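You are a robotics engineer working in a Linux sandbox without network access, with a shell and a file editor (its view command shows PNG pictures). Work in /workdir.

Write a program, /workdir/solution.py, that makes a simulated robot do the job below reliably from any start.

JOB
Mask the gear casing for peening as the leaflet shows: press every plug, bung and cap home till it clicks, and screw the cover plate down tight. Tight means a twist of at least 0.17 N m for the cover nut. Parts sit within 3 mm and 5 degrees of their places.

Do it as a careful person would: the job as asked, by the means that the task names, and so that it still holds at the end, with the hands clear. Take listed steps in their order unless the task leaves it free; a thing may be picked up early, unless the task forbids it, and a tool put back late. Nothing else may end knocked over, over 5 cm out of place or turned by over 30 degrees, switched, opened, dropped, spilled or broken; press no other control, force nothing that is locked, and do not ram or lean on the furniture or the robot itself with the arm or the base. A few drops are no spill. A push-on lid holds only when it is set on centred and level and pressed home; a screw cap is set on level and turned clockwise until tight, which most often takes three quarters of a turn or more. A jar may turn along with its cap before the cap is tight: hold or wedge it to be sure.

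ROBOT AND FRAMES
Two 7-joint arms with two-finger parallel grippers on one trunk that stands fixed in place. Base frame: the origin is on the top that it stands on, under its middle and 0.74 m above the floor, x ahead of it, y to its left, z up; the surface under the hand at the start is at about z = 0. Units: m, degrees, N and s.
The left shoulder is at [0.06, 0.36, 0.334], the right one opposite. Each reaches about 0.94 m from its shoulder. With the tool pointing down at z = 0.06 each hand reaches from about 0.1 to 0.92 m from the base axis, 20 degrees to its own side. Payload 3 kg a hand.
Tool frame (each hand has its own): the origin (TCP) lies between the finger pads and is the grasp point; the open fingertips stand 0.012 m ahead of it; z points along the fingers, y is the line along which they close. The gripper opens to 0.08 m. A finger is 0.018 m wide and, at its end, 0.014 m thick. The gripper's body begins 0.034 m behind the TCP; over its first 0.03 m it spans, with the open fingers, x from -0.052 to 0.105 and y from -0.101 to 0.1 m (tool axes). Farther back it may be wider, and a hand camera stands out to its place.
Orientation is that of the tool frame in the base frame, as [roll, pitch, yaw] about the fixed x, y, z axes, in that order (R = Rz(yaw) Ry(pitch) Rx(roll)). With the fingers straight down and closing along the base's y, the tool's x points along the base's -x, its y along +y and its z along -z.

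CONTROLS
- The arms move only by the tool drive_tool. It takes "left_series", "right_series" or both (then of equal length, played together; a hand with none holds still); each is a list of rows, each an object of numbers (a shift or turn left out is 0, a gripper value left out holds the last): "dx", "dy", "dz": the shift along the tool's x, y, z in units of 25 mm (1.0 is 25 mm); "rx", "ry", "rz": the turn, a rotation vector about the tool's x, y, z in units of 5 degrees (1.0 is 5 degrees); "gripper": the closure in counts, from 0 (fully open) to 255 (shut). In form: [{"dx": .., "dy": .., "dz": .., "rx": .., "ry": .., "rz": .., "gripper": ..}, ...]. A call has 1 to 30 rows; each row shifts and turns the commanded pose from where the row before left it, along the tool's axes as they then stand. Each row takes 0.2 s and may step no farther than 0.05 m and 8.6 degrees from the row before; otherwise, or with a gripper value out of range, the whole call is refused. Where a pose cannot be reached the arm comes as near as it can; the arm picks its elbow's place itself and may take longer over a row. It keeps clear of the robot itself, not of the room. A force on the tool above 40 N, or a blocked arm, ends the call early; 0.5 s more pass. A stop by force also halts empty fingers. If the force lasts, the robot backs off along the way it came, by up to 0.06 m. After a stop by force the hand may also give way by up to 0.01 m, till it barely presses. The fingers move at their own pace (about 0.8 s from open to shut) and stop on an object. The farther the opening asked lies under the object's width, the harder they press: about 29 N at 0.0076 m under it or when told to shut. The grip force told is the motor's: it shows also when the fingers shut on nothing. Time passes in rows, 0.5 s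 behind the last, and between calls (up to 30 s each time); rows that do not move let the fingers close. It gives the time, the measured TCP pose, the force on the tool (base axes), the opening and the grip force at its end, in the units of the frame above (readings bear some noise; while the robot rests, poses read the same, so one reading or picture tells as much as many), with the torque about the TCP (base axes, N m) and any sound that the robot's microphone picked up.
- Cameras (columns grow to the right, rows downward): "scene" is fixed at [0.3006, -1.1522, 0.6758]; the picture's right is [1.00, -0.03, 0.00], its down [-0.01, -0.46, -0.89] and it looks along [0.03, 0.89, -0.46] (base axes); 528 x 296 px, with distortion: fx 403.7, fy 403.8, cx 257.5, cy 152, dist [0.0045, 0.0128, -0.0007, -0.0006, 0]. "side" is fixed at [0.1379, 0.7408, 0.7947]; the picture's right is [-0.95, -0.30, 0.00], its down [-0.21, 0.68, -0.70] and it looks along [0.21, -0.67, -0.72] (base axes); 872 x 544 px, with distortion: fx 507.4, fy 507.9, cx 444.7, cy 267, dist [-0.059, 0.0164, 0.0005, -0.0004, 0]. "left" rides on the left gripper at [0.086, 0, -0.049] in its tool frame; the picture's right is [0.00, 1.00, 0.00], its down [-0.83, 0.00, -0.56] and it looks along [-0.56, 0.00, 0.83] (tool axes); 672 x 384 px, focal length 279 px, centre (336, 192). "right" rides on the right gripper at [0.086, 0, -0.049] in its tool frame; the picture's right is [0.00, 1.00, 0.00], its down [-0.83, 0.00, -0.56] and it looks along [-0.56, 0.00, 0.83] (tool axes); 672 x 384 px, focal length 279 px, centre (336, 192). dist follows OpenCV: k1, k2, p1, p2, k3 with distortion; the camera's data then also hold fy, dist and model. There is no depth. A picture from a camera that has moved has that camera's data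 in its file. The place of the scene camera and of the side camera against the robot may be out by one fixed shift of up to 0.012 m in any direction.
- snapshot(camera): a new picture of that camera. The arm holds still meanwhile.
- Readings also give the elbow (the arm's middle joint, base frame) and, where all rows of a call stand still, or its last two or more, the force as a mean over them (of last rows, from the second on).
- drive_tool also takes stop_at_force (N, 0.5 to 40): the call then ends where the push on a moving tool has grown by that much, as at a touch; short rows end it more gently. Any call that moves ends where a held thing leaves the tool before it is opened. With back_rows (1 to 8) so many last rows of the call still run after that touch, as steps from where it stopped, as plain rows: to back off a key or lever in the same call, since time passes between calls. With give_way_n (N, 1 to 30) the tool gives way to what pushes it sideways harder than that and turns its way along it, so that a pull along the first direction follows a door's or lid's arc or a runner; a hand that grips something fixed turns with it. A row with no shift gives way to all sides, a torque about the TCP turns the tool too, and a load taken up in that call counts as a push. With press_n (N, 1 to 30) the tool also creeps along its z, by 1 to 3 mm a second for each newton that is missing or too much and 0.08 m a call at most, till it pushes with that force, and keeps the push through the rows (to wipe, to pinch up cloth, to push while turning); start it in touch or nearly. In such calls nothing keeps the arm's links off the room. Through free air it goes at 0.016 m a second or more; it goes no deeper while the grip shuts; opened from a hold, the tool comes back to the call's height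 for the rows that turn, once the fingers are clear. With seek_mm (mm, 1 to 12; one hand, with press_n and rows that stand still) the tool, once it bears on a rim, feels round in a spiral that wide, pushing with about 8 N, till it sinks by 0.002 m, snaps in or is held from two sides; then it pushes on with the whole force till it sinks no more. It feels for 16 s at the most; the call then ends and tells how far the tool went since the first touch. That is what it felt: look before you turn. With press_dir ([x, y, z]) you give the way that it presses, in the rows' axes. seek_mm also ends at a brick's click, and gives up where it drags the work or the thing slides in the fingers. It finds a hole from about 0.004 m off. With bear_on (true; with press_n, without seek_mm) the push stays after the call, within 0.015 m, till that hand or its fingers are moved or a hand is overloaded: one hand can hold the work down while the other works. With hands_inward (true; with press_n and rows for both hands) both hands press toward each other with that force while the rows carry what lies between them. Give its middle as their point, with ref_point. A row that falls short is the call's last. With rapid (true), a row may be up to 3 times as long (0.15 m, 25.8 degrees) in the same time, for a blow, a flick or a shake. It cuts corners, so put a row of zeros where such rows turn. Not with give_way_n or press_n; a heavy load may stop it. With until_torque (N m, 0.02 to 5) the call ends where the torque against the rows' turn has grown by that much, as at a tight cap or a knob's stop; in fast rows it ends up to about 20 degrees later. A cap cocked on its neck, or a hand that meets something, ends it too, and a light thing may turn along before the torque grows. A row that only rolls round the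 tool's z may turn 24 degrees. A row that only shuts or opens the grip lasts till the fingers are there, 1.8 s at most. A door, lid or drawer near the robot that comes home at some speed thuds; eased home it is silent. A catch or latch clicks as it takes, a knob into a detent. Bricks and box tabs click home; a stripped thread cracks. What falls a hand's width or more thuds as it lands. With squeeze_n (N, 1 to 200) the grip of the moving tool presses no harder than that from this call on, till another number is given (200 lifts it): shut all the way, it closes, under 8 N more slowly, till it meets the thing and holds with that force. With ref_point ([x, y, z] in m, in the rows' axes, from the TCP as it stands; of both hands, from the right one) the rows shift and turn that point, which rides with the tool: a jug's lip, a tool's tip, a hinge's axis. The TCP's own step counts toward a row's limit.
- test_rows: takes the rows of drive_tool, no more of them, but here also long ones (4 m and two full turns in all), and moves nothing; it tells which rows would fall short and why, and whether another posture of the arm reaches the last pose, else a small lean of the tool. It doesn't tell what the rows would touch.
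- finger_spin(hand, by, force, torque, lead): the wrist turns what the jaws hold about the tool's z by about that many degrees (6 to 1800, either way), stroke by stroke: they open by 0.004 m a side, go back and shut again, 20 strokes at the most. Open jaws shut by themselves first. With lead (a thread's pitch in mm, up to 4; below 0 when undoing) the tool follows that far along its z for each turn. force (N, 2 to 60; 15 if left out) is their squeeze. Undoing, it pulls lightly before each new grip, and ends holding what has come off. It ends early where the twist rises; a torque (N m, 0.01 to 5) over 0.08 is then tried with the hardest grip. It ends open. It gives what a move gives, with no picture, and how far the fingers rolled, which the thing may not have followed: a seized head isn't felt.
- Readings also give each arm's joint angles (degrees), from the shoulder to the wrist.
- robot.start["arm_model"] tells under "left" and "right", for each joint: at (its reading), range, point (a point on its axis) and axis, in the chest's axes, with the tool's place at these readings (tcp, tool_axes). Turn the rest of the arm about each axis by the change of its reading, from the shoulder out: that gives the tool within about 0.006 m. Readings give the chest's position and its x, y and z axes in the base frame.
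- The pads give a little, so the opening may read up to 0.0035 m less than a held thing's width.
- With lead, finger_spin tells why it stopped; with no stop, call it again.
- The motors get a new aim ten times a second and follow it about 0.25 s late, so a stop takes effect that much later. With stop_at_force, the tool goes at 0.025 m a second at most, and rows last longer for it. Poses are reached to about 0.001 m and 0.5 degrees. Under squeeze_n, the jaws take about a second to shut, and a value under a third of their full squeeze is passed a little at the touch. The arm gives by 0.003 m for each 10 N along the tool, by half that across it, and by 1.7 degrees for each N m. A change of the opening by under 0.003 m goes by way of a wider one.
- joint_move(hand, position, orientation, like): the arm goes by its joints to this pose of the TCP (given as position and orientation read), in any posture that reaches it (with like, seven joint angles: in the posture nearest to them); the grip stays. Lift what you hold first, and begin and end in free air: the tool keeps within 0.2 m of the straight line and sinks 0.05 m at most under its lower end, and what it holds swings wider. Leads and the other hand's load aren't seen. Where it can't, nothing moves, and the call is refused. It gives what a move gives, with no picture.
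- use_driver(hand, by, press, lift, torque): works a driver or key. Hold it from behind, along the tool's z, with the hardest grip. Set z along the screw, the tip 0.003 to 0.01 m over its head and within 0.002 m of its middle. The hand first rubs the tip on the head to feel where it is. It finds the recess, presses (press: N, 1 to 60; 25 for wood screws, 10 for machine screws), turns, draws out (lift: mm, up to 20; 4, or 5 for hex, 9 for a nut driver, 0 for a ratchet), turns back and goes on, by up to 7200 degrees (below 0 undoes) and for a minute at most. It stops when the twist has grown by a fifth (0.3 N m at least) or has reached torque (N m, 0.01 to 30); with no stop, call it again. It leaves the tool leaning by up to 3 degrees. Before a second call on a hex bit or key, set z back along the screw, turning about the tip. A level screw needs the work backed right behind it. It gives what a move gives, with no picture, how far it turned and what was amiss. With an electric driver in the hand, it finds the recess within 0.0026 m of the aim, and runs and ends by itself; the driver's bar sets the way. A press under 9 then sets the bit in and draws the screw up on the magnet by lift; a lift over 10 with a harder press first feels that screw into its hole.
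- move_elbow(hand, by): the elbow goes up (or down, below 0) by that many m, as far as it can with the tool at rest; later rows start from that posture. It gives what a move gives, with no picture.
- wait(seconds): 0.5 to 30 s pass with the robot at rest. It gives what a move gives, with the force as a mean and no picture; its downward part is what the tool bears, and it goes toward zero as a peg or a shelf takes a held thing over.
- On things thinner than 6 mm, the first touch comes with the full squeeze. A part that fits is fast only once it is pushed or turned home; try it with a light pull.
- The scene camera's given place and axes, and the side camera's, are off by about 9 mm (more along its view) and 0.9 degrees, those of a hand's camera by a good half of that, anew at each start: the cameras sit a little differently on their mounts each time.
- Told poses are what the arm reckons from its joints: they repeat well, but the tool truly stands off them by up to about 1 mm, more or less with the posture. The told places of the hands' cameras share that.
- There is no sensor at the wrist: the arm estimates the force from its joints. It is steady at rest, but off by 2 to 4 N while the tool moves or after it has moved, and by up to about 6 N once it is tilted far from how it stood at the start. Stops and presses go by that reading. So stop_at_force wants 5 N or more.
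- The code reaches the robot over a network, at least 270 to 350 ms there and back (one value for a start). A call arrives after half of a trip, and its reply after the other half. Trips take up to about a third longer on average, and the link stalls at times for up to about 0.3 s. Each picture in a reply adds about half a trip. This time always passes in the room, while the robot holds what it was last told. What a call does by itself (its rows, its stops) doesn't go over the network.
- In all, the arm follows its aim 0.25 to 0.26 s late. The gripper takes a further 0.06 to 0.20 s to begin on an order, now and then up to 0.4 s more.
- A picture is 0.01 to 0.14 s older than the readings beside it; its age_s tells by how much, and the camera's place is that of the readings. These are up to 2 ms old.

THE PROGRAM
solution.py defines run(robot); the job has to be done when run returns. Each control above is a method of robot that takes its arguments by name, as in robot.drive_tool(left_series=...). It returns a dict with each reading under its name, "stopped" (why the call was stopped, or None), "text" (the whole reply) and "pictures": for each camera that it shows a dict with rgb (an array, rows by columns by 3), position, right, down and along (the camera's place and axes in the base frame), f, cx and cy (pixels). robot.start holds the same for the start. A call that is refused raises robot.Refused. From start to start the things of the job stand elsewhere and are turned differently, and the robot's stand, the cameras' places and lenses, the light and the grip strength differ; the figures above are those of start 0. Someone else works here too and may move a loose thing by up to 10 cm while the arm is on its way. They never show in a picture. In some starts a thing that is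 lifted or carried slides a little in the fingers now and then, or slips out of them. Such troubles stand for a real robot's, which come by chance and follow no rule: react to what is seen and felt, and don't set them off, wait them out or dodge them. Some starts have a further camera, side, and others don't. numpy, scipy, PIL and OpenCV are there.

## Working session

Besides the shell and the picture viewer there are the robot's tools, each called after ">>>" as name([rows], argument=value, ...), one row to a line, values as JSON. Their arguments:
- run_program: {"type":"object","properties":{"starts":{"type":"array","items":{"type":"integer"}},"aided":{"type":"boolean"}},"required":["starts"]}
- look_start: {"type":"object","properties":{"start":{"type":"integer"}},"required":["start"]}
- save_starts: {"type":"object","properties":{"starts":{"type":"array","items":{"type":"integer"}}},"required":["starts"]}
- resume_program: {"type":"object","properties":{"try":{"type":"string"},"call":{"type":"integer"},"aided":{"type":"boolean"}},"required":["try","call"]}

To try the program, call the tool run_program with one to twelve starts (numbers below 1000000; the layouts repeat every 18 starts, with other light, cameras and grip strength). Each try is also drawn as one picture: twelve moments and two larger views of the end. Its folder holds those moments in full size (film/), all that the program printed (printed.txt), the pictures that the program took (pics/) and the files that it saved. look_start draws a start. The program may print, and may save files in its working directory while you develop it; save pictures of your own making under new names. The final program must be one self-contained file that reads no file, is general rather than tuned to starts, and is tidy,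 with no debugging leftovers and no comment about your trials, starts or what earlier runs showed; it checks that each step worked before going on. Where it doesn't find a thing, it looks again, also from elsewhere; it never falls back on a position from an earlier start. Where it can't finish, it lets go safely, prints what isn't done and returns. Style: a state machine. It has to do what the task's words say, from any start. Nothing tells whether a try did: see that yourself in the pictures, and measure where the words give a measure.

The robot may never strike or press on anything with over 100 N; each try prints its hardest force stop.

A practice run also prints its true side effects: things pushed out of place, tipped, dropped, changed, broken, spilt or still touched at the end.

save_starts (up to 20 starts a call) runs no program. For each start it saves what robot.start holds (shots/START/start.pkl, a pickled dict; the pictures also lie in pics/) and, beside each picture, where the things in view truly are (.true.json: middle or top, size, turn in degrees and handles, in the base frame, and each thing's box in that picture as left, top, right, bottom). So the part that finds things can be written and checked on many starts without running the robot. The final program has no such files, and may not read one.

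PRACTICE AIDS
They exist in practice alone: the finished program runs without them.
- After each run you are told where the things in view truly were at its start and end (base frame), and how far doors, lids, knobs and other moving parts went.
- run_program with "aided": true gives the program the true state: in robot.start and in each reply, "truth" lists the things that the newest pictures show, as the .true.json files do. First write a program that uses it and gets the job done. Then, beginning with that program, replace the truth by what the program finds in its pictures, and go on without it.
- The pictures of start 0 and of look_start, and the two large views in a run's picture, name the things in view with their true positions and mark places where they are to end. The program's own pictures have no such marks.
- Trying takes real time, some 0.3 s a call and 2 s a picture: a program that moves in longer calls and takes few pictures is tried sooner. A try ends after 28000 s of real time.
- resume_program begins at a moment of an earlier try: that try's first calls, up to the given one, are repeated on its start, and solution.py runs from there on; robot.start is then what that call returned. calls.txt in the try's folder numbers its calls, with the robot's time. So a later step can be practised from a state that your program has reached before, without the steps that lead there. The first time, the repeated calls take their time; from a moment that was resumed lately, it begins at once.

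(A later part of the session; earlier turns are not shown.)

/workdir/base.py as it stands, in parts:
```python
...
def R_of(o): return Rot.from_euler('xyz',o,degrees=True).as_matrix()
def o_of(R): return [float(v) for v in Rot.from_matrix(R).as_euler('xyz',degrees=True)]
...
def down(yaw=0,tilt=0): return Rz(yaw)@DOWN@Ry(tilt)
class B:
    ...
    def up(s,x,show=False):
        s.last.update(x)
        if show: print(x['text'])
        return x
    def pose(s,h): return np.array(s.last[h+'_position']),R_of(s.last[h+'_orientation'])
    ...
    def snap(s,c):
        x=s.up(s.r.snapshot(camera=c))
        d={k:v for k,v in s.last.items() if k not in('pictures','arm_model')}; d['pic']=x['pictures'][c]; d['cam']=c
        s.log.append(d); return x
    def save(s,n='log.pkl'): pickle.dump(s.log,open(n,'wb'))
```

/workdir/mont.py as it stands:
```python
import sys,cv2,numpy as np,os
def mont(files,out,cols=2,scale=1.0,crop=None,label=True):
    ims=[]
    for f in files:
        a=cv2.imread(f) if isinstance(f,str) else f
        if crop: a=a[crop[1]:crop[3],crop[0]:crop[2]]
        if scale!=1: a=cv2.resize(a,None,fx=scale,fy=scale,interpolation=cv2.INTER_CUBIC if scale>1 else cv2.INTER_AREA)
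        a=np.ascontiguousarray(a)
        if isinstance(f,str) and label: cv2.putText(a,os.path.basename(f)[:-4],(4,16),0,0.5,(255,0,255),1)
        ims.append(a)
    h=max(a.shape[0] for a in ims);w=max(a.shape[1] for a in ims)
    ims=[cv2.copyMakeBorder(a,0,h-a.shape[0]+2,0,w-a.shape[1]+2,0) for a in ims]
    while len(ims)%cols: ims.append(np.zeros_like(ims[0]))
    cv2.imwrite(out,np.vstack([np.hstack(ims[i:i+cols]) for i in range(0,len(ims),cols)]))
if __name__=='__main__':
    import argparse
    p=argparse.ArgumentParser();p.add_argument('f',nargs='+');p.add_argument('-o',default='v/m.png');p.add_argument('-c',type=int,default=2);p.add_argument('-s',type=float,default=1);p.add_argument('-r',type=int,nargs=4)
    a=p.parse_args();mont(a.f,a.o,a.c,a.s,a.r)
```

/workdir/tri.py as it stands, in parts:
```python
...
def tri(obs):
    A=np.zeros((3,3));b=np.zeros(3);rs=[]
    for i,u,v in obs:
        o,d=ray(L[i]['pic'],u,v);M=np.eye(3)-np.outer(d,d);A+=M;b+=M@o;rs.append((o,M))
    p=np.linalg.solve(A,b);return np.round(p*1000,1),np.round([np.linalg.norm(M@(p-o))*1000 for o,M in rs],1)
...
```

```bash
cd /workdir; cat > ba.py <<'E'
import pickle,numpy as np,cv2
from base import *
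from scipy.optimize import least_squares
from scipy.ndimage import map_coordinates
L=pickle.load(open('runs/003_start0/log.pkl','rb'))
L2=pickle.load(open('runs/002_start0/log.pkl','rb'))
V=[d for d in L+L2 if d['cam'] in('left','right') and abs(d[d['cam']+'_position'][1])<0.2]
for d in V:
    p=d['pic'];h=d['cam']
    d['Rc']=np.array([p['right'],p['down'],p['along']]).T;u,_,vt=np.linalg.svd(d['Rc']);d['Rc']=u@vt; d['pc']=np.array(p['position'])
    d['Rt']=R_of(d[h+'_orientation']);d['pt']=np.array(d[h+'_position'])
    d['g']=cv2.GaussianBlur(p['rgb'].astype(np.float32).mean(2),(0,0),0.6)
    if __name__=='__main__': print(h,np.round(d['Rt'].T@(d['pc']-d['pt'])*1000,1),np.round((d['Rt'].T@d['Rc']).ravel(),4))
H=[(-72,-126,4),(-72,20,4),(-72,126,4),(72,-126,4),(72,20,4),(72,126,4),(-24,126,7),(24,126,7),(0,-12,12),(0,66,18)]
# params: holes x,y,z,r ; window x,y,z,hx,hy ; hand-eye 2x6; per view 3
P0=np.array([[342+x,65+y,62,r] for x,y,r in H],float)
W0=np.array([342,-27,60,20,11.])
def proj(d,he,X,dv):
    pc=d['pc']*1000+d['Rc']@he[:3]+dv; Rc=d['Rc']@Rot.from_rotvec(he[3:]/1000).as_matrix()
    q=(X-pc)@Rc
    return q[:,:2]/q[:,2:]*279+[336-.5,192-.5],q[:,2]
a=np.linspace(0,2*np.pi,32,endpoint=False)
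def pts(P,W,eps=0):
    X=[np.c_[x+r*np.cos(a+eps),y+r*np.sin(a+eps),z+0*a] for x,y,z,r in P]
    x,y,z,hx,hy=W; t=np.linspace(-1,1,8); e=eps*10
    X+=[np.c_[x+hx+0*t,y+t*(hy-5)+e,z+0*t],np.c_[x-hx+0*t,y+t*(hy-5)-e,z+0*t],np.c_[x+t*(hx-5)-e,y+hy+0*t,z+0*t],np.c_[x+t*(hx-5)+e,y-hy+0*t,z+0*t]]
    return np.vstack(X)
def unpack(x): return x[:40].reshape(10,4),x[40:45],{'left':x[45:51],'right':x[51:57]},x[57:].reshape(-1,3)
def measure(x,rng):
    P,W,he,dv=unpack(x);M=[]
    for i,d in enumerate(V):
        u,z=proj(d,he[d['cam']],pts(P,W),dv[i]);u2,_=proj(d,he[d['cam']],pts(P,W,0.01),dv[i])
        t=u2-u;t/=np.linalg.norm(t,axis=1)[:,None];n=np.c_[-t[:,1],t[:,0]]
        s=np.arange(-rng,rng+.01,0.25)
        S=u[:,None]+n[:,None]*s[None,:,None]
        I=np.log(map_coordinates(d['g'],[S[...,1],S[...,0]],order=1,mode='nearest')+25)
        G=np.gradient(I,axis=1); k=G.argmax(1); g=G.max(1)
        ok=(k>0)&(k<len(s)-1)&(g>0.02)&(u[:,0]>8)&(u[:,0]<664)&(u[:,1]>8)&(u[:,1]<285)&(z>0)
        M.append((np.where(ok)[0],(u+n*s[k][:,None])[ok],n[ok]))
    return M
def res(x,M,sv):
    P,W,he,dv=unpack(x);X=pts(P,W);r=[]
    for i,d in enumerate(V):
        idx,m,n=M[i];u,_=proj(d,he[d['cam']],X[idx],dv[i]);r.append(((u-m)*n).sum(1))
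    return np.concatenate(r+[dv.ravel()*sv,he['left']*.02,he['right']*.02])
if __name__=='__main__':
  x=np.r_[P0.ravel(),W0,np.zeros(12),np.zeros(3*len(V))]
  for rng,sv in((8,10),(6,10),(4,6),(3,4),(2,4),(2,4)):
    M=measure(x,rng)
    s=least_squares(res,x,args=(M,sv),loss='soft_l1',f_scale=0.5,max_nfev=25);x=s.x;print(rng,len(s.fun),np.median(abs(s.fun)))
  P,W,he,dv=unpack(x);np.set_printoptions(suppress=True,precision=2,linewidth=150)
  print(P-[342,65,0,0]);print(W-[342,65,0,0,0]);print(he);print(dv.T)
  np.save('ba.npy',x)
E
time python3 ba.py | tail -32
```

```text
right [ 85.9  -0.6 -48.7] [ 6.000e-04 -8.280e-01 -5.608e-01  1.000e+00  2.100e-03 -2.000e-03
  2.800e-03 -5.608e-01  8.280e-01]
right [ 87.   -0.3 -48.7] [-3.400e-03 -8.279e-01 -5.609e-01  1.000e+00 -3.300e-03 -1.300e-03
 -8.000e-04 -5.609e-01  8.279e-01]
right [ 84.8  -0.7 -48.7] [ 3.800e-03 -8.275e-01 -5.614e-01  1.000e+00  4.200e-03  6.000e-04
  1.800e-03 -5.614e-01  8.275e-01]
right [ 86.5  -1.4 -48.2] [ 5.000e-04 -8.267e-01 -5.626e-01  1.000e+00 -1.100e-03  2.400e-03
 -2.600e-03 -5.626e-01  8.267e-01]
8 6650 0.44834932769752894
6 7650 0.2661856044722988
4 7674 0.2560192567414404
3 7664 0.2533742037055816
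2 7636 0.25216720109225754
2 7636 0.2517133483886578
[[ -75.06 -124.08   60.67    3.92]
 [ -76.     24.01   60.55    3.89]
 [ -73.9   130.     60.82    3.94]
 [  71.03 -124.11   60.33    3.78]
 [  72.07   23.97   60.32    3.8 ]
 [  70.15  129.97   60.34    3.64]
 [ -24.91  129.93   60.68    7.21]
 [  21.07  129.83   60.63    7.07]
 [  -1.92  -10.02   60.3    14.75]
 [  -1.94   70.     60.33   20.72]]
[ -2.06 -90.1   61.64  21.68  12.67]
{'left': array([-0.02,  1.34, -6.51,  0.9 , -0.24,  5.46]), 'right': array([ 3.23, -2.52, -0.75,  2.83, -3.55,  0.3 ])}
[[ 0.08  0.06  0.11  0.17 -0.04 -0.23  0.06  0.06 -0.71 -0.63 -0.7   0.34 -0.05  0.09 -0.17 -0.34 -0.2  -0.01  0.5   0.46  0.58  0.14 -8.23 -0.11
   0.44 -0.33  0.03 -0.05  0.09 -0.01 -0.11  0.08]
 [ 0.2   0.03  0.14  0.23  0.14  0.09  0.27  0.24  0.22  0.16  0.18 -0.6  -0.83 -1.2  -1.54 -1.5  -1.15 -0.91 -0.98 -0.97 -1.03 -0.65 10.39 -0.09
   0.07 -0.13  0.09  0.12  0.03  0.05  0.22 -0.05]
 [ 0.09  0.17  0.24 -0.26  0.09 -0.09  0.23  0.04 -0.32 -0.26 -0.13 -0.15 -0.01 -0.02 -0.01  0.08  0.36 -0.13  0.05  0.03 -0.21 -0.    0.11 -0.07
   0.05 -0.06  0.11 -0.02 -0.02 -0.05 -0.01  0.08]]
real	0m15.992s
user	0m26.204s
sys	0m0.355s
```

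```bash
cd /workdir; cd runs/003_start0/pics; python3 /workdir/mont.py 106_right.png 108_right.png 090_left.png 036_right.png -o /workdir/v/m3.png; cd /workdir;  python3 mont.py shots/1/pics/000_side.png -r 380 60 640 340 -s 3 -o v/m2.png -c 1; python3 - <<'E'
import re,numpy as np
s=-1
for l in open('/workdir/all.txt'):
    if l.startswith('---'): s=int(l.split()[1]); continue
    m=re.match(r'\s+(.*?) \[(.*?)\]',l); p=np.array(eval(m.group(2)))
    dl=np.hypot(p[0]-.06,p[1]-.36);dr=np.hypot(p[0]-.06,p[1]+.36)
    if min(dl,dr)<0.19 or p[0]<0.13 or p[0]>0.52 or abs(p[1])>0.55: print(s,l.strip(),round(min(dl,dr),3))
E
```

```text
0 small plug [0.201, 0.272, 0.017] [0.016, 0.016, 0.033] -108.0 0 [0.0, 0.033] 0.166
0 small plug [0.24, 0.361, 0.017] [0.016, 0.016, 0.033] -151.0 0 [0.0, 0.033] 0.18
0 stud cap [0.179, -0.321, 0.011] [0.015, 0.015, 0.022] -56.0 0 [0.0, 0.022] 0.125
1 small bung [0.553, -0.31, 0.017]  -13.0 0 [0.0, 0.033] 0.496
1 small plug [0.244, 0.372, 0.017]  27.0 0 [0.0, 0.033] 0.184
2 cover nut [0.083, 0.115, 0.008]  28.0 0 [0.0, 0.015] 0.246
2 small plug [0.336, 0.653, 0.008]  -176.0 96 [-0.005, 0.02] 0.403
2 small plug [0.414, 0.624, 0.029]  -12.0 0 [0.012, 0.045] 0.442
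2 small plug [0.456, 0.556, 0.029]  -102.0 0 [0.012, 0.045] 0.442
2 small plug [0.468, 0.599, 0.017]  134.0 0 [0.0, 0.033] 0.473
2 wide plug [0.385, 0.663, 0.017]  41.0 0 [0.0, 0.033] 0.444
3 cover nut [0.575, -0.256, 0.008]  7.0 0 [0.0, 0.015] 0.525
3 small plug [0.203, 0.464, 0.017]  -131.0 0 [0.0, 0.033] 0.177
3 small plug [0.222, 0.297, 0.017]  57.0 0 [0.0, 0.033] 0.174
3 stud cap [0.081, -0.043, 0.011]  115.0 0 [0.0, 0.022] 0.318
4 small plug [0.286, 0.637, 0.017]  59.0 0 [0.0, 0.033] 0.357
4 small plug [0.343, 0.586, 0.008]  179.0 96 [-0.005, 0.02] 0.362
4 small plug [0.438, 0.562, 0.017]  146.0 0 [0.0, 0.033] 0.429
4 wide plug [0.154, 0.486, 0.017]  108.0 0 [0.0, 0.033] 0.157
5 small plug [0.17, 0.263, 0.008]  97.0 96 [-0.003, 0.019] 0.147
5 small plug [0.202, 0.34, 0.017]  178.0 0 [0.0, 0.033] 0.143
5 small plug [0.218, 0.268, 0.01]  -72.0 107 [-0.005, 0.026] 0.183
5 small plug [0.27, 0.589, 0.017]  127.0 0 [0.0, 0.033] 0.311
6 cover nut [0.576, -0.268, 0.008]  66.0 0 [0.0, 0.015] 0.524
6 small bung [0.194, -0.33, 0.017]  85.0 0 [0.0, 0.033] 0.137
6 small plug [0.202, 0.241, 0.017]  -63.0 0 [0.0, 0.033] 0.185
6 stud cap [0.129, -0.196, 0.011]  -140.0 0 [0.0, 0.022] 0.178
7 small bung [0.554, -0.289, 0.017]  -137.0 0 [0.0, 0.033] 0.499
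7 stud cap [0.532, -0.221, 0.011]  -16.0 0 [0.0, 0.022] 0.492
8 cover nut [0.225, -0.315, 0.01]  -66.0 23 [-0.004, 0.023] 0.171
8 small plug [0.209, 0.275, 0.017]  88.0 0 [0.0, 0.033] 0.172
8 stud cap [0.133, -0.246, 0.011]  -175.0 0 [0.0, 0.022] 0.135
9 small plug [0.213, 0.296, 0.017]  -141.0 0 [0.0, 0.033] 0.166
9 stud cap [0.593, -0.131, 0.011]  -11.0 0 [0.0, 0.022] 0.58
9 wide plug [0.383, 0.569, 0.017]  119.0 0 [0.0, 0.033] 0.385
10 large bung [0.542, -0.234, 0.017]  -155.0 0 [0.0, 0.033] 0.498
10 small plug [0.199, 0.293, 0.017]  120.0 0 [0.0, 0.033] 0.154
10 stud cap [0.09, -0.049, 0.011]  -118.0 0 [0.0, 0.022] 0.312
10 stud cap [0.534, -0.307, 0.011]  -144.0 0 [0.0, 0.022] 0.477
11 small bung [0.581, -0.298, 0.017]  -178.0 0 [0.0, 0.033] 0.525
11 stud cap [0.227, -0.417, 0.011]  112.0 0 [0.0, 0.022] 0.176
12 small plug [0.217, 0.337, 0.017]  -34.0 0 [0.0, 0.033] 0.159
12 stud cap [0.136, -0.264, 0.011]  -129.0 0 [0.0, 0.022] 0.122
12 wide plug [0.234, 0.405, 0.017]  109.0 0 [0.0, 0.033] 0.18
13 small plug [0.234, 0.406, 0.017]  -82.0 0 [0.0, 0.033] 0.18
13 small plug [0.312, 0.586, 0.017]  117.0 0 [0.0, 0.033] 0.338
13 stud cap [0.58, 0.0, 0.011]  -45.0 0 [0.0, 0.022] 0.632
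13 wide plug [0.202, 0.276, 0.017]  -61.0 0 [0.0, 0.033] 0.165
14 small bung [0.535, -0.159, 0.017]  -40.0 0 [0.0, 0.033] 0.516
14 small plug [0.202, 0.404, 0.017]  127.0 0 [0.0, 0.033] 0.149
14 stud cap [0.103, -0.034, 0.011]  -103.0 0 [0.0, 0.022] 0.329
14 stud cap [0.213, -0.259, 0.011]  157.0 0 [0.0, 0.022] 0.183
15 cover nut [0.603, -0.23, 0.008]  -174.0 0 [0.0, 0.015] 0.558
15 stud cap [0.165, -0.208, 0.011]  -150.0 0 [0.0, 0.022] 0.185
15 stud cap [0.529, -0.361, 0.011]  91.0 0 [0.0, 0.022] 0.469
16 small plug [0.217, 0.435, 0.017]  98.0 0 [0.0, 0.033] 0.174
16 small plug [0.222, 0.291, 0.017]  -170.0 0 [0.0, 0.033] 0.176
16 small plug [0.238, 0.33, 0.017]  -24.0 0 [0.0, 0.033] 0.181
16 wide plug [0.241, 0.406, 0.011]  90.0 101 [-0.008, 0.029] 0.187
17 small bung [0.57, -0.356, 0.017]  146.0 0 [0.0, 0.033] 0.51
17 stud cap [0.147, -0.201, 0.011]  -78.0 0 [0.0, 0.022] 0.181
```

View /workdir/v/m3.png

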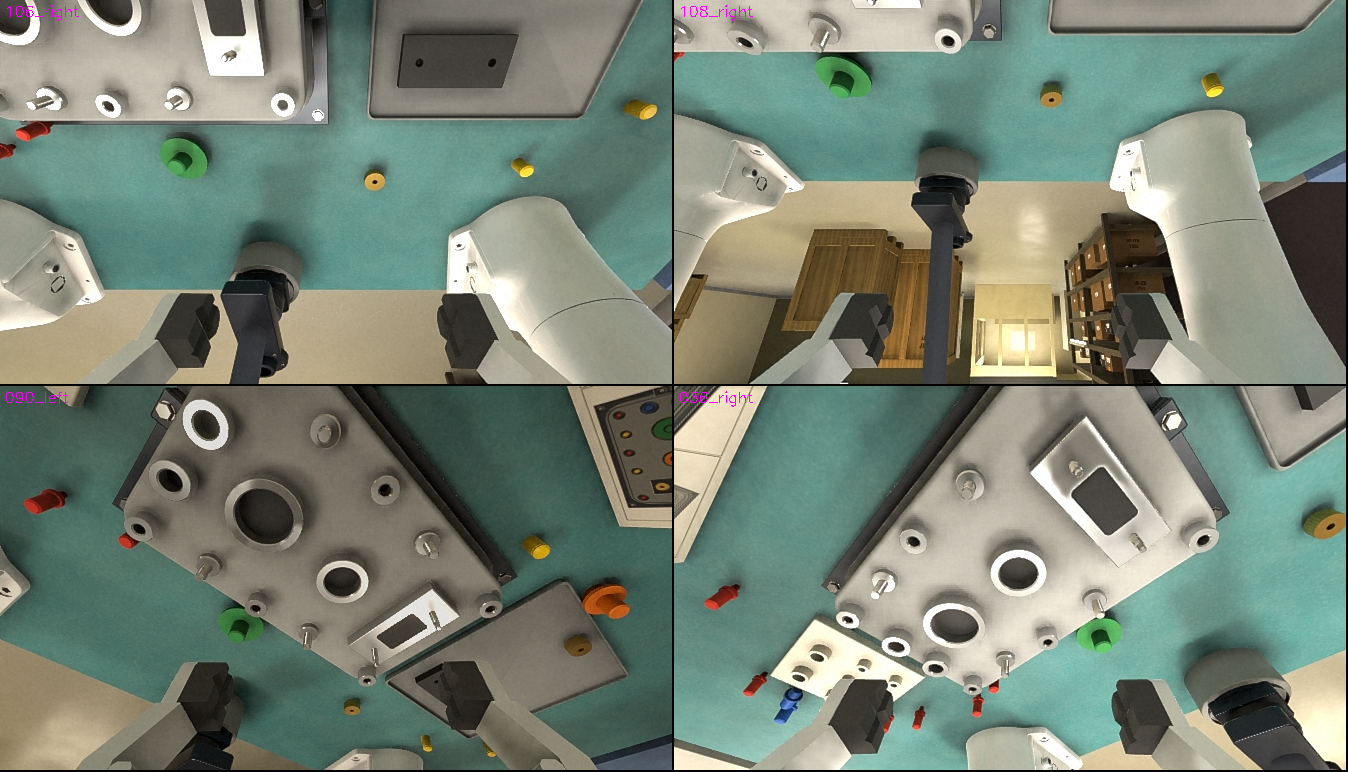

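View /workdir/v/m2.png

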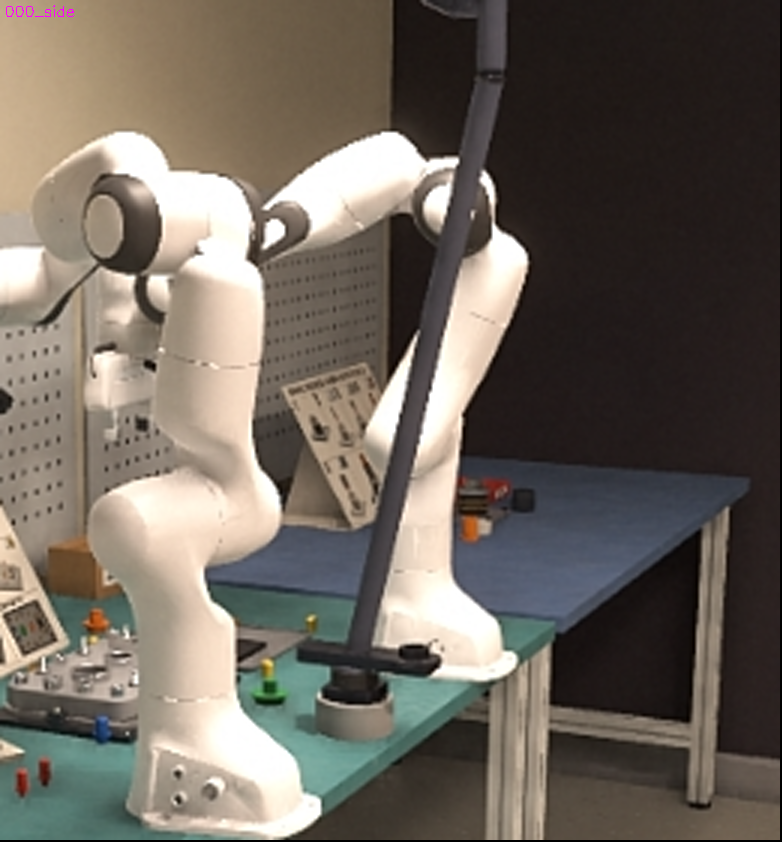

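```bash
cd /workdir; cat >> base.py <<'E'
class Arm:
    def __init__(s,m,chest):
        s.at=np.array(m['at']);s.lo,s.hi=np.array(m['range']).T
        s.pt=np.array(m['point'])+chest;ax=np.array(m['axis']);s.ax=ax/np.linalg.norm(ax,axis=1)[:,None]
        u,_,vt=np.linalg.svd(np.array(m['tool_axes']).T);s.R=u@vt;s.p=np.array(m['tcp'])+chest
    def fk(s,q):
        R=np.eye(3);t=np.zeros(3);P=[];A=[]
        for i in range(7):
            P.append(R@s.pt[i]+t);A.append(R@s.ax[i])
            Q=Rot.from_rotvec(s.ax[i]*np.radians(q[i]-s.at[i])).as_matrix()
            t=t+R@(s.pt[i]-Q@s.pt[i]);R=R@Q
        return R@s.p+t,R@s.R,np.array(P),np.array(A)
    def ik(s,p,R,q0,qn=None):
        q=np.array(q0,float)
        for it in range(150):
            p1,R1,P,A=s.fk(q);e=np.r_[p-p1,0.2*Rot.from_matrix(R@R1.T).as_rotvec()]
            J=np.vstack([np.cross(A,p1-P).T,0.2*A.T]);Ji=J.T@np.linalg.inv(J@J.T+1e-4*np.eye(6))
            dq=np.degrees(Ji@e)
            if qn is not None and it<100: dq+=(np.eye(7)-Ji@J)@((qn-q)*np.array([.5,.1,1,.1,.5,.1,.05]))*0.3
            q=np.clip(q+dq/max(1,abs(dq).max()/15),s.lo+2,s.hi-2)
        return q,np.linalg.norm(e)
NOM=np.array([15,0,10,130,0,50,10.])
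def setup(b):
    b.arm={h:Arm(b.r.start['arm_model'][h],np.array([0,0,0.3339])) for h in('left','right')}
    def jm(h,p,R):
        best=None
        for q7 in(-150,-50,60):
            q0=NOM.copy();q0[6]=q7
            q,e=b.arm[h].ik(np.array(p),R,q0,NOM)
            if best is None or e<best[1]-1e-4: best=(q,e)
        try:
            x=b.up(b.r.joint_move(hand=h,position=[float(v) for v in p],orientation=o_of(R),like=[float(v) for v in best[0]]))
            b.cmd[h]=(np.array(p,float),R)
            print('jm',h,np.round(p,3),x['stopped'],np.round(best[0]),round(best[1],4),b.last[h+'_joint angles'],x['t']); return True
        except b.r.Refused as e: print('refused',e); return False
    b.jm=jm; b.cmd={h:b.pose(h) for h in('left','right')}
    def rep(h,tag,x):
        extra=[l for l in x['text'].split('\n') if not l.startswith(('left_','right_','chest','t:','left joints','right joints'))]
        print(tag,'t',x.get('t'),np.round(np.array(b.last[h+'_position'])*1000,1),b.last[h+'_orientation'],'F',b.last[h+'_ft_force'],'T',b.last[h+'_torque'],'g',b.last[h+'_gripper_width'],b.last[h+'_gripper_force'],extra)
    b.rep=rep
    def drv(h,rows,tag='',**k):
        x=b.up(b.r.drive_tool(**{h+'_series':rows},**k)); rep(h,tag,x); return x
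    b.drv=drv
    def mv(h,p,R,step=0.02,tag='mv',g=None,**k):
        rows=b.rows(h,np.array(p,float),R,step,8,g); return drv(h,rows+[{}]*(0 if k else 2),tag,**k)
    b.mv=mv
def cnt(w): return int(round(255*(1-w/0.08)))
E
python3 - <<'E'
import sys; sys.path.insert(0,'/workdir')
import os; os.chdir('/workdir')
from tri import *
print(tri([(0,266,174),(1,800-674,230),(4,84,1047-772),(3,694-674,639-386)]))
from base import *
d=pickle.load(open('shots/0/start.pkl','rb'))
L3=pickle.load(open('runs/003_start0/log.pkl','rb'))
for e in L3[::3]:
  for h in ('left','right'):
    a=Arm(d['arm_model'][h],np.array([0,0,.3339]));p,R,P,A=a.fk(e[h+'_joint angles'])
    print(np.round((p-e[h+'_position'])*1000,1),round(np.degrees(Rot.from_matrix(R.T@R_of(e[h+'_orientation'])).magnitude()),2),end=' | ')
  print()
E
cat base.py > solution.py; cat >> solution.py <<'E'
def run(robot):
    b=B(robot); setup(b); h='right'
    C=np.array([0.340,0.068,0.0615])
    b.jm('left',[0.35,0.45,0.3],down(0))
    # plate
    R=down(90)
    b.jm(h,[0.292,-0.215,0.08],R); b.snap(h)
    b.mv(h,[0.292,-0.215,0.0175],R,g=cnt(0.062))
    b.drv(h,[{'gripper':255}],'grip'); b.snap(h)
    b.mv(h,[0.292,-0.215,0.13],R); b.snap(h)
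    R=down(0); t=C+[0,-0.093,0]
    b.jm(h,t+[0,0,0.06],R)
    b.mv(h,t+[0,0,0.04],R); b.snap(h)
    b.mv(h,t+[0,0,0.008],R,step=0.003,tag='plate down',stop_at_force=8); b.snap(h)
    b.drv(h,[{}]*5,'press',press_n=10); b.snap(h)
    b.drv(h,[{'gripper':cnt(0.06)}],'open')
    b.mv(h,t+[0,0,0.07],R); b.snap(h)
    # nut
    b.jm(h,t+[0,0,0.12],R)
    n=np.array([0.161,-0.149,0]); R=down(90)
    b.jm(h,n+[0,0,0.1],R); b.snap(h)
    b.mv(h,n+[0,0,0.0145],R,g=cnt(0.045)); b.snap(h)
    b.drv(h,[{'gripper':255}],'grip')
    b.mv(h,n+[0,0,0.14],R); b.snap(h)
    t=C+[-0.033,-0.093,0]; R=down(60)
    b.jm(h,t+[0,0,0.07],R)
    b.mv(h,t+[0,0,0.042],R); b.snap(h)
    b.mv(h,t+[0,0,0.02],R,step=0.002,tag='nut down',stop_at_force=6); b.snap(h)
    b.drv(h,[{}]*5,'press',press_n=6); b.snap(h)
    b.save()
E
```

```text
(array([ 458.1, -248.1,   16.7]), array([1. , 0.8, 1.8, 2.8]))
[-0.2  0.1 -0.1] 0.1 | [ 0.4 -0.5 -0.4] 0.03 | 
[-0.2  0.  -0.1] 0.02 | [ 0.6 -0.4  0.3] 0.14 | 
[-0.2 -0.1 -0.1] 0.1 | [ 0.3 -0.6 -0. ] 0.09 | 
[-0.2 -0.1 -0.1] 0.02 | [0.4 0.2 0.4] 0.06 | 
[-0.1 -0.1 -0.1] 0.02 | [ 0.2  0.1 -0.2] 0.05 | 
[0.1 0.3 0.1] 0.09 | [ 0.3  0.1 -0.1] 0.05 | 
[ 0.3 -0.1 -0. ] 0.07 | [ 0.2 -0.3  0.4] 0.1 | 
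[-0.2  0.1  0.1] 0.13 | [ 0.3 -0.1  0.4] 0.15 | 
[ 0.1 -0.3  0.1] 0.09 | [0.4 0.1 0.2] 0.08 | 
[-0.2  0.1 -0.4] 0.09 | [0.4 0.1 0.2] 0.08 | 
[-0.2  0.2 -0.3] 0.09 | [-0.1  0.  -0.5] 0.04 | 
[-0.  -0.2  0. ] 0.13 | [ 0.2 -0.1 -0.2] 0.06 | 
```

>>> run_program(starts=[0])

```text
start 0: the program ran to its end; ended at 56 s after 33 calls; force stops 0; side effects: cover nut is still touched; picture: runs/004_start0/film.png
truly, at the start (base frame, m): cover plate middle [0.292, -0.215, 0.009], turned 0.0 degrees; small plug middle [0.268, 0.404, 0.017], turned -66.0 degrees; small plug middle [0.515, 0.31, 0.017], turned -19.0 degrees; small plug middle [0.24, 0.361, 0.017], turned -151.0 degrees; small plug middle [0.441, 0.446, 0.017], turned -55.0 degrees; small plug middle [0.232, 0.203, 0.027], turned -162.0 degrees; small plug middle [0.201, 0.272, 0.017], turned -108.0 degrees; wide plug middle [0.388, 0.484, 0.017], turned 171.0 degrees; wide plug middle [0.394, 0.455, 0.013], turned 74.0 degrees; large bung middle [0.191, 0.071, 0.017], turned -43.0 degrees; small bung middle [0.502, -0.188, 0.017], turned -125.0 degrees; stud cap middle [0.179, -0.321, 0.011], turned -56.0 degrees; stud cap middle [0.337, -0.414, 0.011], turned -68.0 degrees; stud cap middle [0.477, -0.073, 0.011], turned 33.0 degrees; stud cap middle [0.247, -0.417, 0.011], turned -49.0 degrees; cover nut middle [0.161, -0.149, 0.008], turned -14.0 degrees
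truly, at the end (base frame, m): cover plate middle [0.34, -0.024, 0.067], turned -90.0 degrees; small plug middle [0.268, 0.404, 0.017], turned -66.0 degrees; small plug middle [0.515, 0.31, 0.017], turned -19.0 degrees; small plug middle [0.24, 0.361, 0.017], turned -151.0 degrees; small plug middle [0.441, 0.446, 0.017], turned -55.0 degrees; small plug middle [0.232, 0.203, 0.027], turned -162.0 degrees; small plug middle [0.201, 0.272, 0.017], turned -108.0 degrees; wide plug middle [0.388, 0.484, 0.017], turned 171.0 degrees; wide plug middle [0.394, 0.455, 0.013], turned 74.0 degrees; large bung middle [0.191, 0.071, 0.017], turned -43.0 degrees; small bung middle [0.502, -0.188, 0.017], turned -125.0 degrees; stud cap middle [0.179, -0.321, 0.011], turned -56.0 degrees; stud cap middle [0.337, -0.414, 0.011], turned -68.0 degrees; stud cap middle [0.477, -0.073, 0.011], turned 33.0 degrees; stud cap middle [0.247, -0.417, 0.011], turned -49.0 degrees; cover nut middle [0.298, -0.034, 0.086], turned -43.0 degrees
, 173.8, 55.2, 14.2, -94.9] 5.8
mv t 8.8 [ 291.7 -214.4   16.7] [179.8, -0.1, -89.6] F [0.0, 1.0, 0.2] T [0.02, 0.19, -0.01] g 0.0619 0.0 []
grip t 10.7 [ 291.7 -214.4   16.8] [179.8, -0.1, -89.7] F [0.3, 1.1, 0.5] T [0.01, 0.22, -0.01] g 0.0454 29.1 []
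mv t 13.9 [ 292.3 -214.3  130.7] [179.8, -0.2, -90.0] F [-0.2, -0.5, -0.6] T [0.16, 0.15, 0.0] g 0.0454 29.0 []
jm right [ 0.34  -0.025  0.122] None [ 32.   5.  18. 150.  -4.  25.  53.] 0.0 [30.1, 5.5, 19.3, 149.8, -4.6, 25.0, 53.1] 19.0
mv t 20.4 [339.9 -24.8 102. ] [-180.0, 0.1, 179.8] F [0.8, 1.0, -0.1] T [0.03, 0.14, -0.06] g 0.0454 28.6 []
plate down t 24.0 [340.  -24.1  74.2] [-180.0, 0.1, 179.8] F [0.4, 1.4, 0.0] T [0.11, 0.16, -0.03] g 0.0454 28.9 ["stopped in row 11 (right hand): the force on the tool changed by as much as was asked; the commanded pose now lies on the row's line, as far along as the tool got"]
press t 26.2 [340.3 -23.8  74.1] [179.8, 0.1, 179.9] F [-2.5, 0.3, 9.8] T [0.16, 0.1, -0.1] g 0.0454 29.2 []
open t 28.7 [340.3 -23.8  74.1] [180.0, 0.1, 179.8] F [0.2, 0.5, 1.2] T [0.09, 0.18, -0.07] g 0.0605 0.1 []
mv t 30.5 [340.  -25.6 127.8] [180.0, -0.4, 179.8] F [-0.4, 1.4, 0.9] T [-0.11, 0.1, -0.04] g 0.0605 0.0 []
jm right [ 0.34  -0.025  0.182] None [ 32.  -4.  18. 149.   2.  35.  48.] 0.0 [29.3, -4.3, 21.1, 149.0, 2.6, 35.0, 48.5] 32.3
jm right [ 0.161 -0.149  0.1  ] None [ 46. -29.  39. 172.  45.  26. -51.] 0.1471 [0.2, 13.8, 75.5, 158.0, 143.0, -22.7, -159.9] 38.3
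mv t 41.1 [ 161.2 -148.9   13.6] [180.0, -0.2, -89.8] F [0.1, 0.0, -0.4] T [0.01, 0.1, -0.03] g 0.0444 0.0 []
grip t 43.0 [ 161.2 -148.9   13.5] [180.0, -0.2, -89.8] F [0.5, 1.0, -0.1] T [-0.07, 0.16, -0.02] g 0.0238 28.2 []
mv t 45.9 [ 161.5 -149.8  140.3] [180.0, 0.0, -90.0] F [-0.1, 1.2, 0.1] T [-0.12, 0.07, 0.04] g 0.0238 29.1 []
refused it found no way there; nothing moved
mv t 49.4 [284.3 -44.3 108.2] [179.9, 0.7, -115.3] F [0.7, -0.1, -0.9] T [0.09, 0.07, 0.02] g 0.0238 29.2 ['right hand out of reach, approached as far as the arm can: row 9 (row 9: joint 5, 6 at its end (1 is at the shoulder); short by 0.011 m and 2.0 degrees)']
nut down t 53.6 [297.7 -33.4  91.8] [179.9, 0.5, -118.4] F [0.8, -0.1, 0.8] T [0.21, 0.24, 0.0] g 0.0238 29.4 ["stopped in row 15 (right hand): the force on the tool changed by as much as was asked; the commanded pose now lies on the row's line, as far along as the tool got"]
press t 55.9 [297.7 -33.3  91.8] [-179.9, 0.2, -118.4] F [-0.8, -0.1, 4.4] T [0.11, 0.08, -0.03] g 0.0238 29.0 []
```

```bash
cd /workdir; cd runs/004_start0/pics; f=($(ls 0*_right.png | tail -n +2)); python3 /workdir/mont.py ${f[0]} ${f[1]} ${f[2]} ${f[3]} ${f[6]} ${f[7]} ${f[8]} ${f[10]} -o /workdir/v/m.png
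```

```text
(no output)
```

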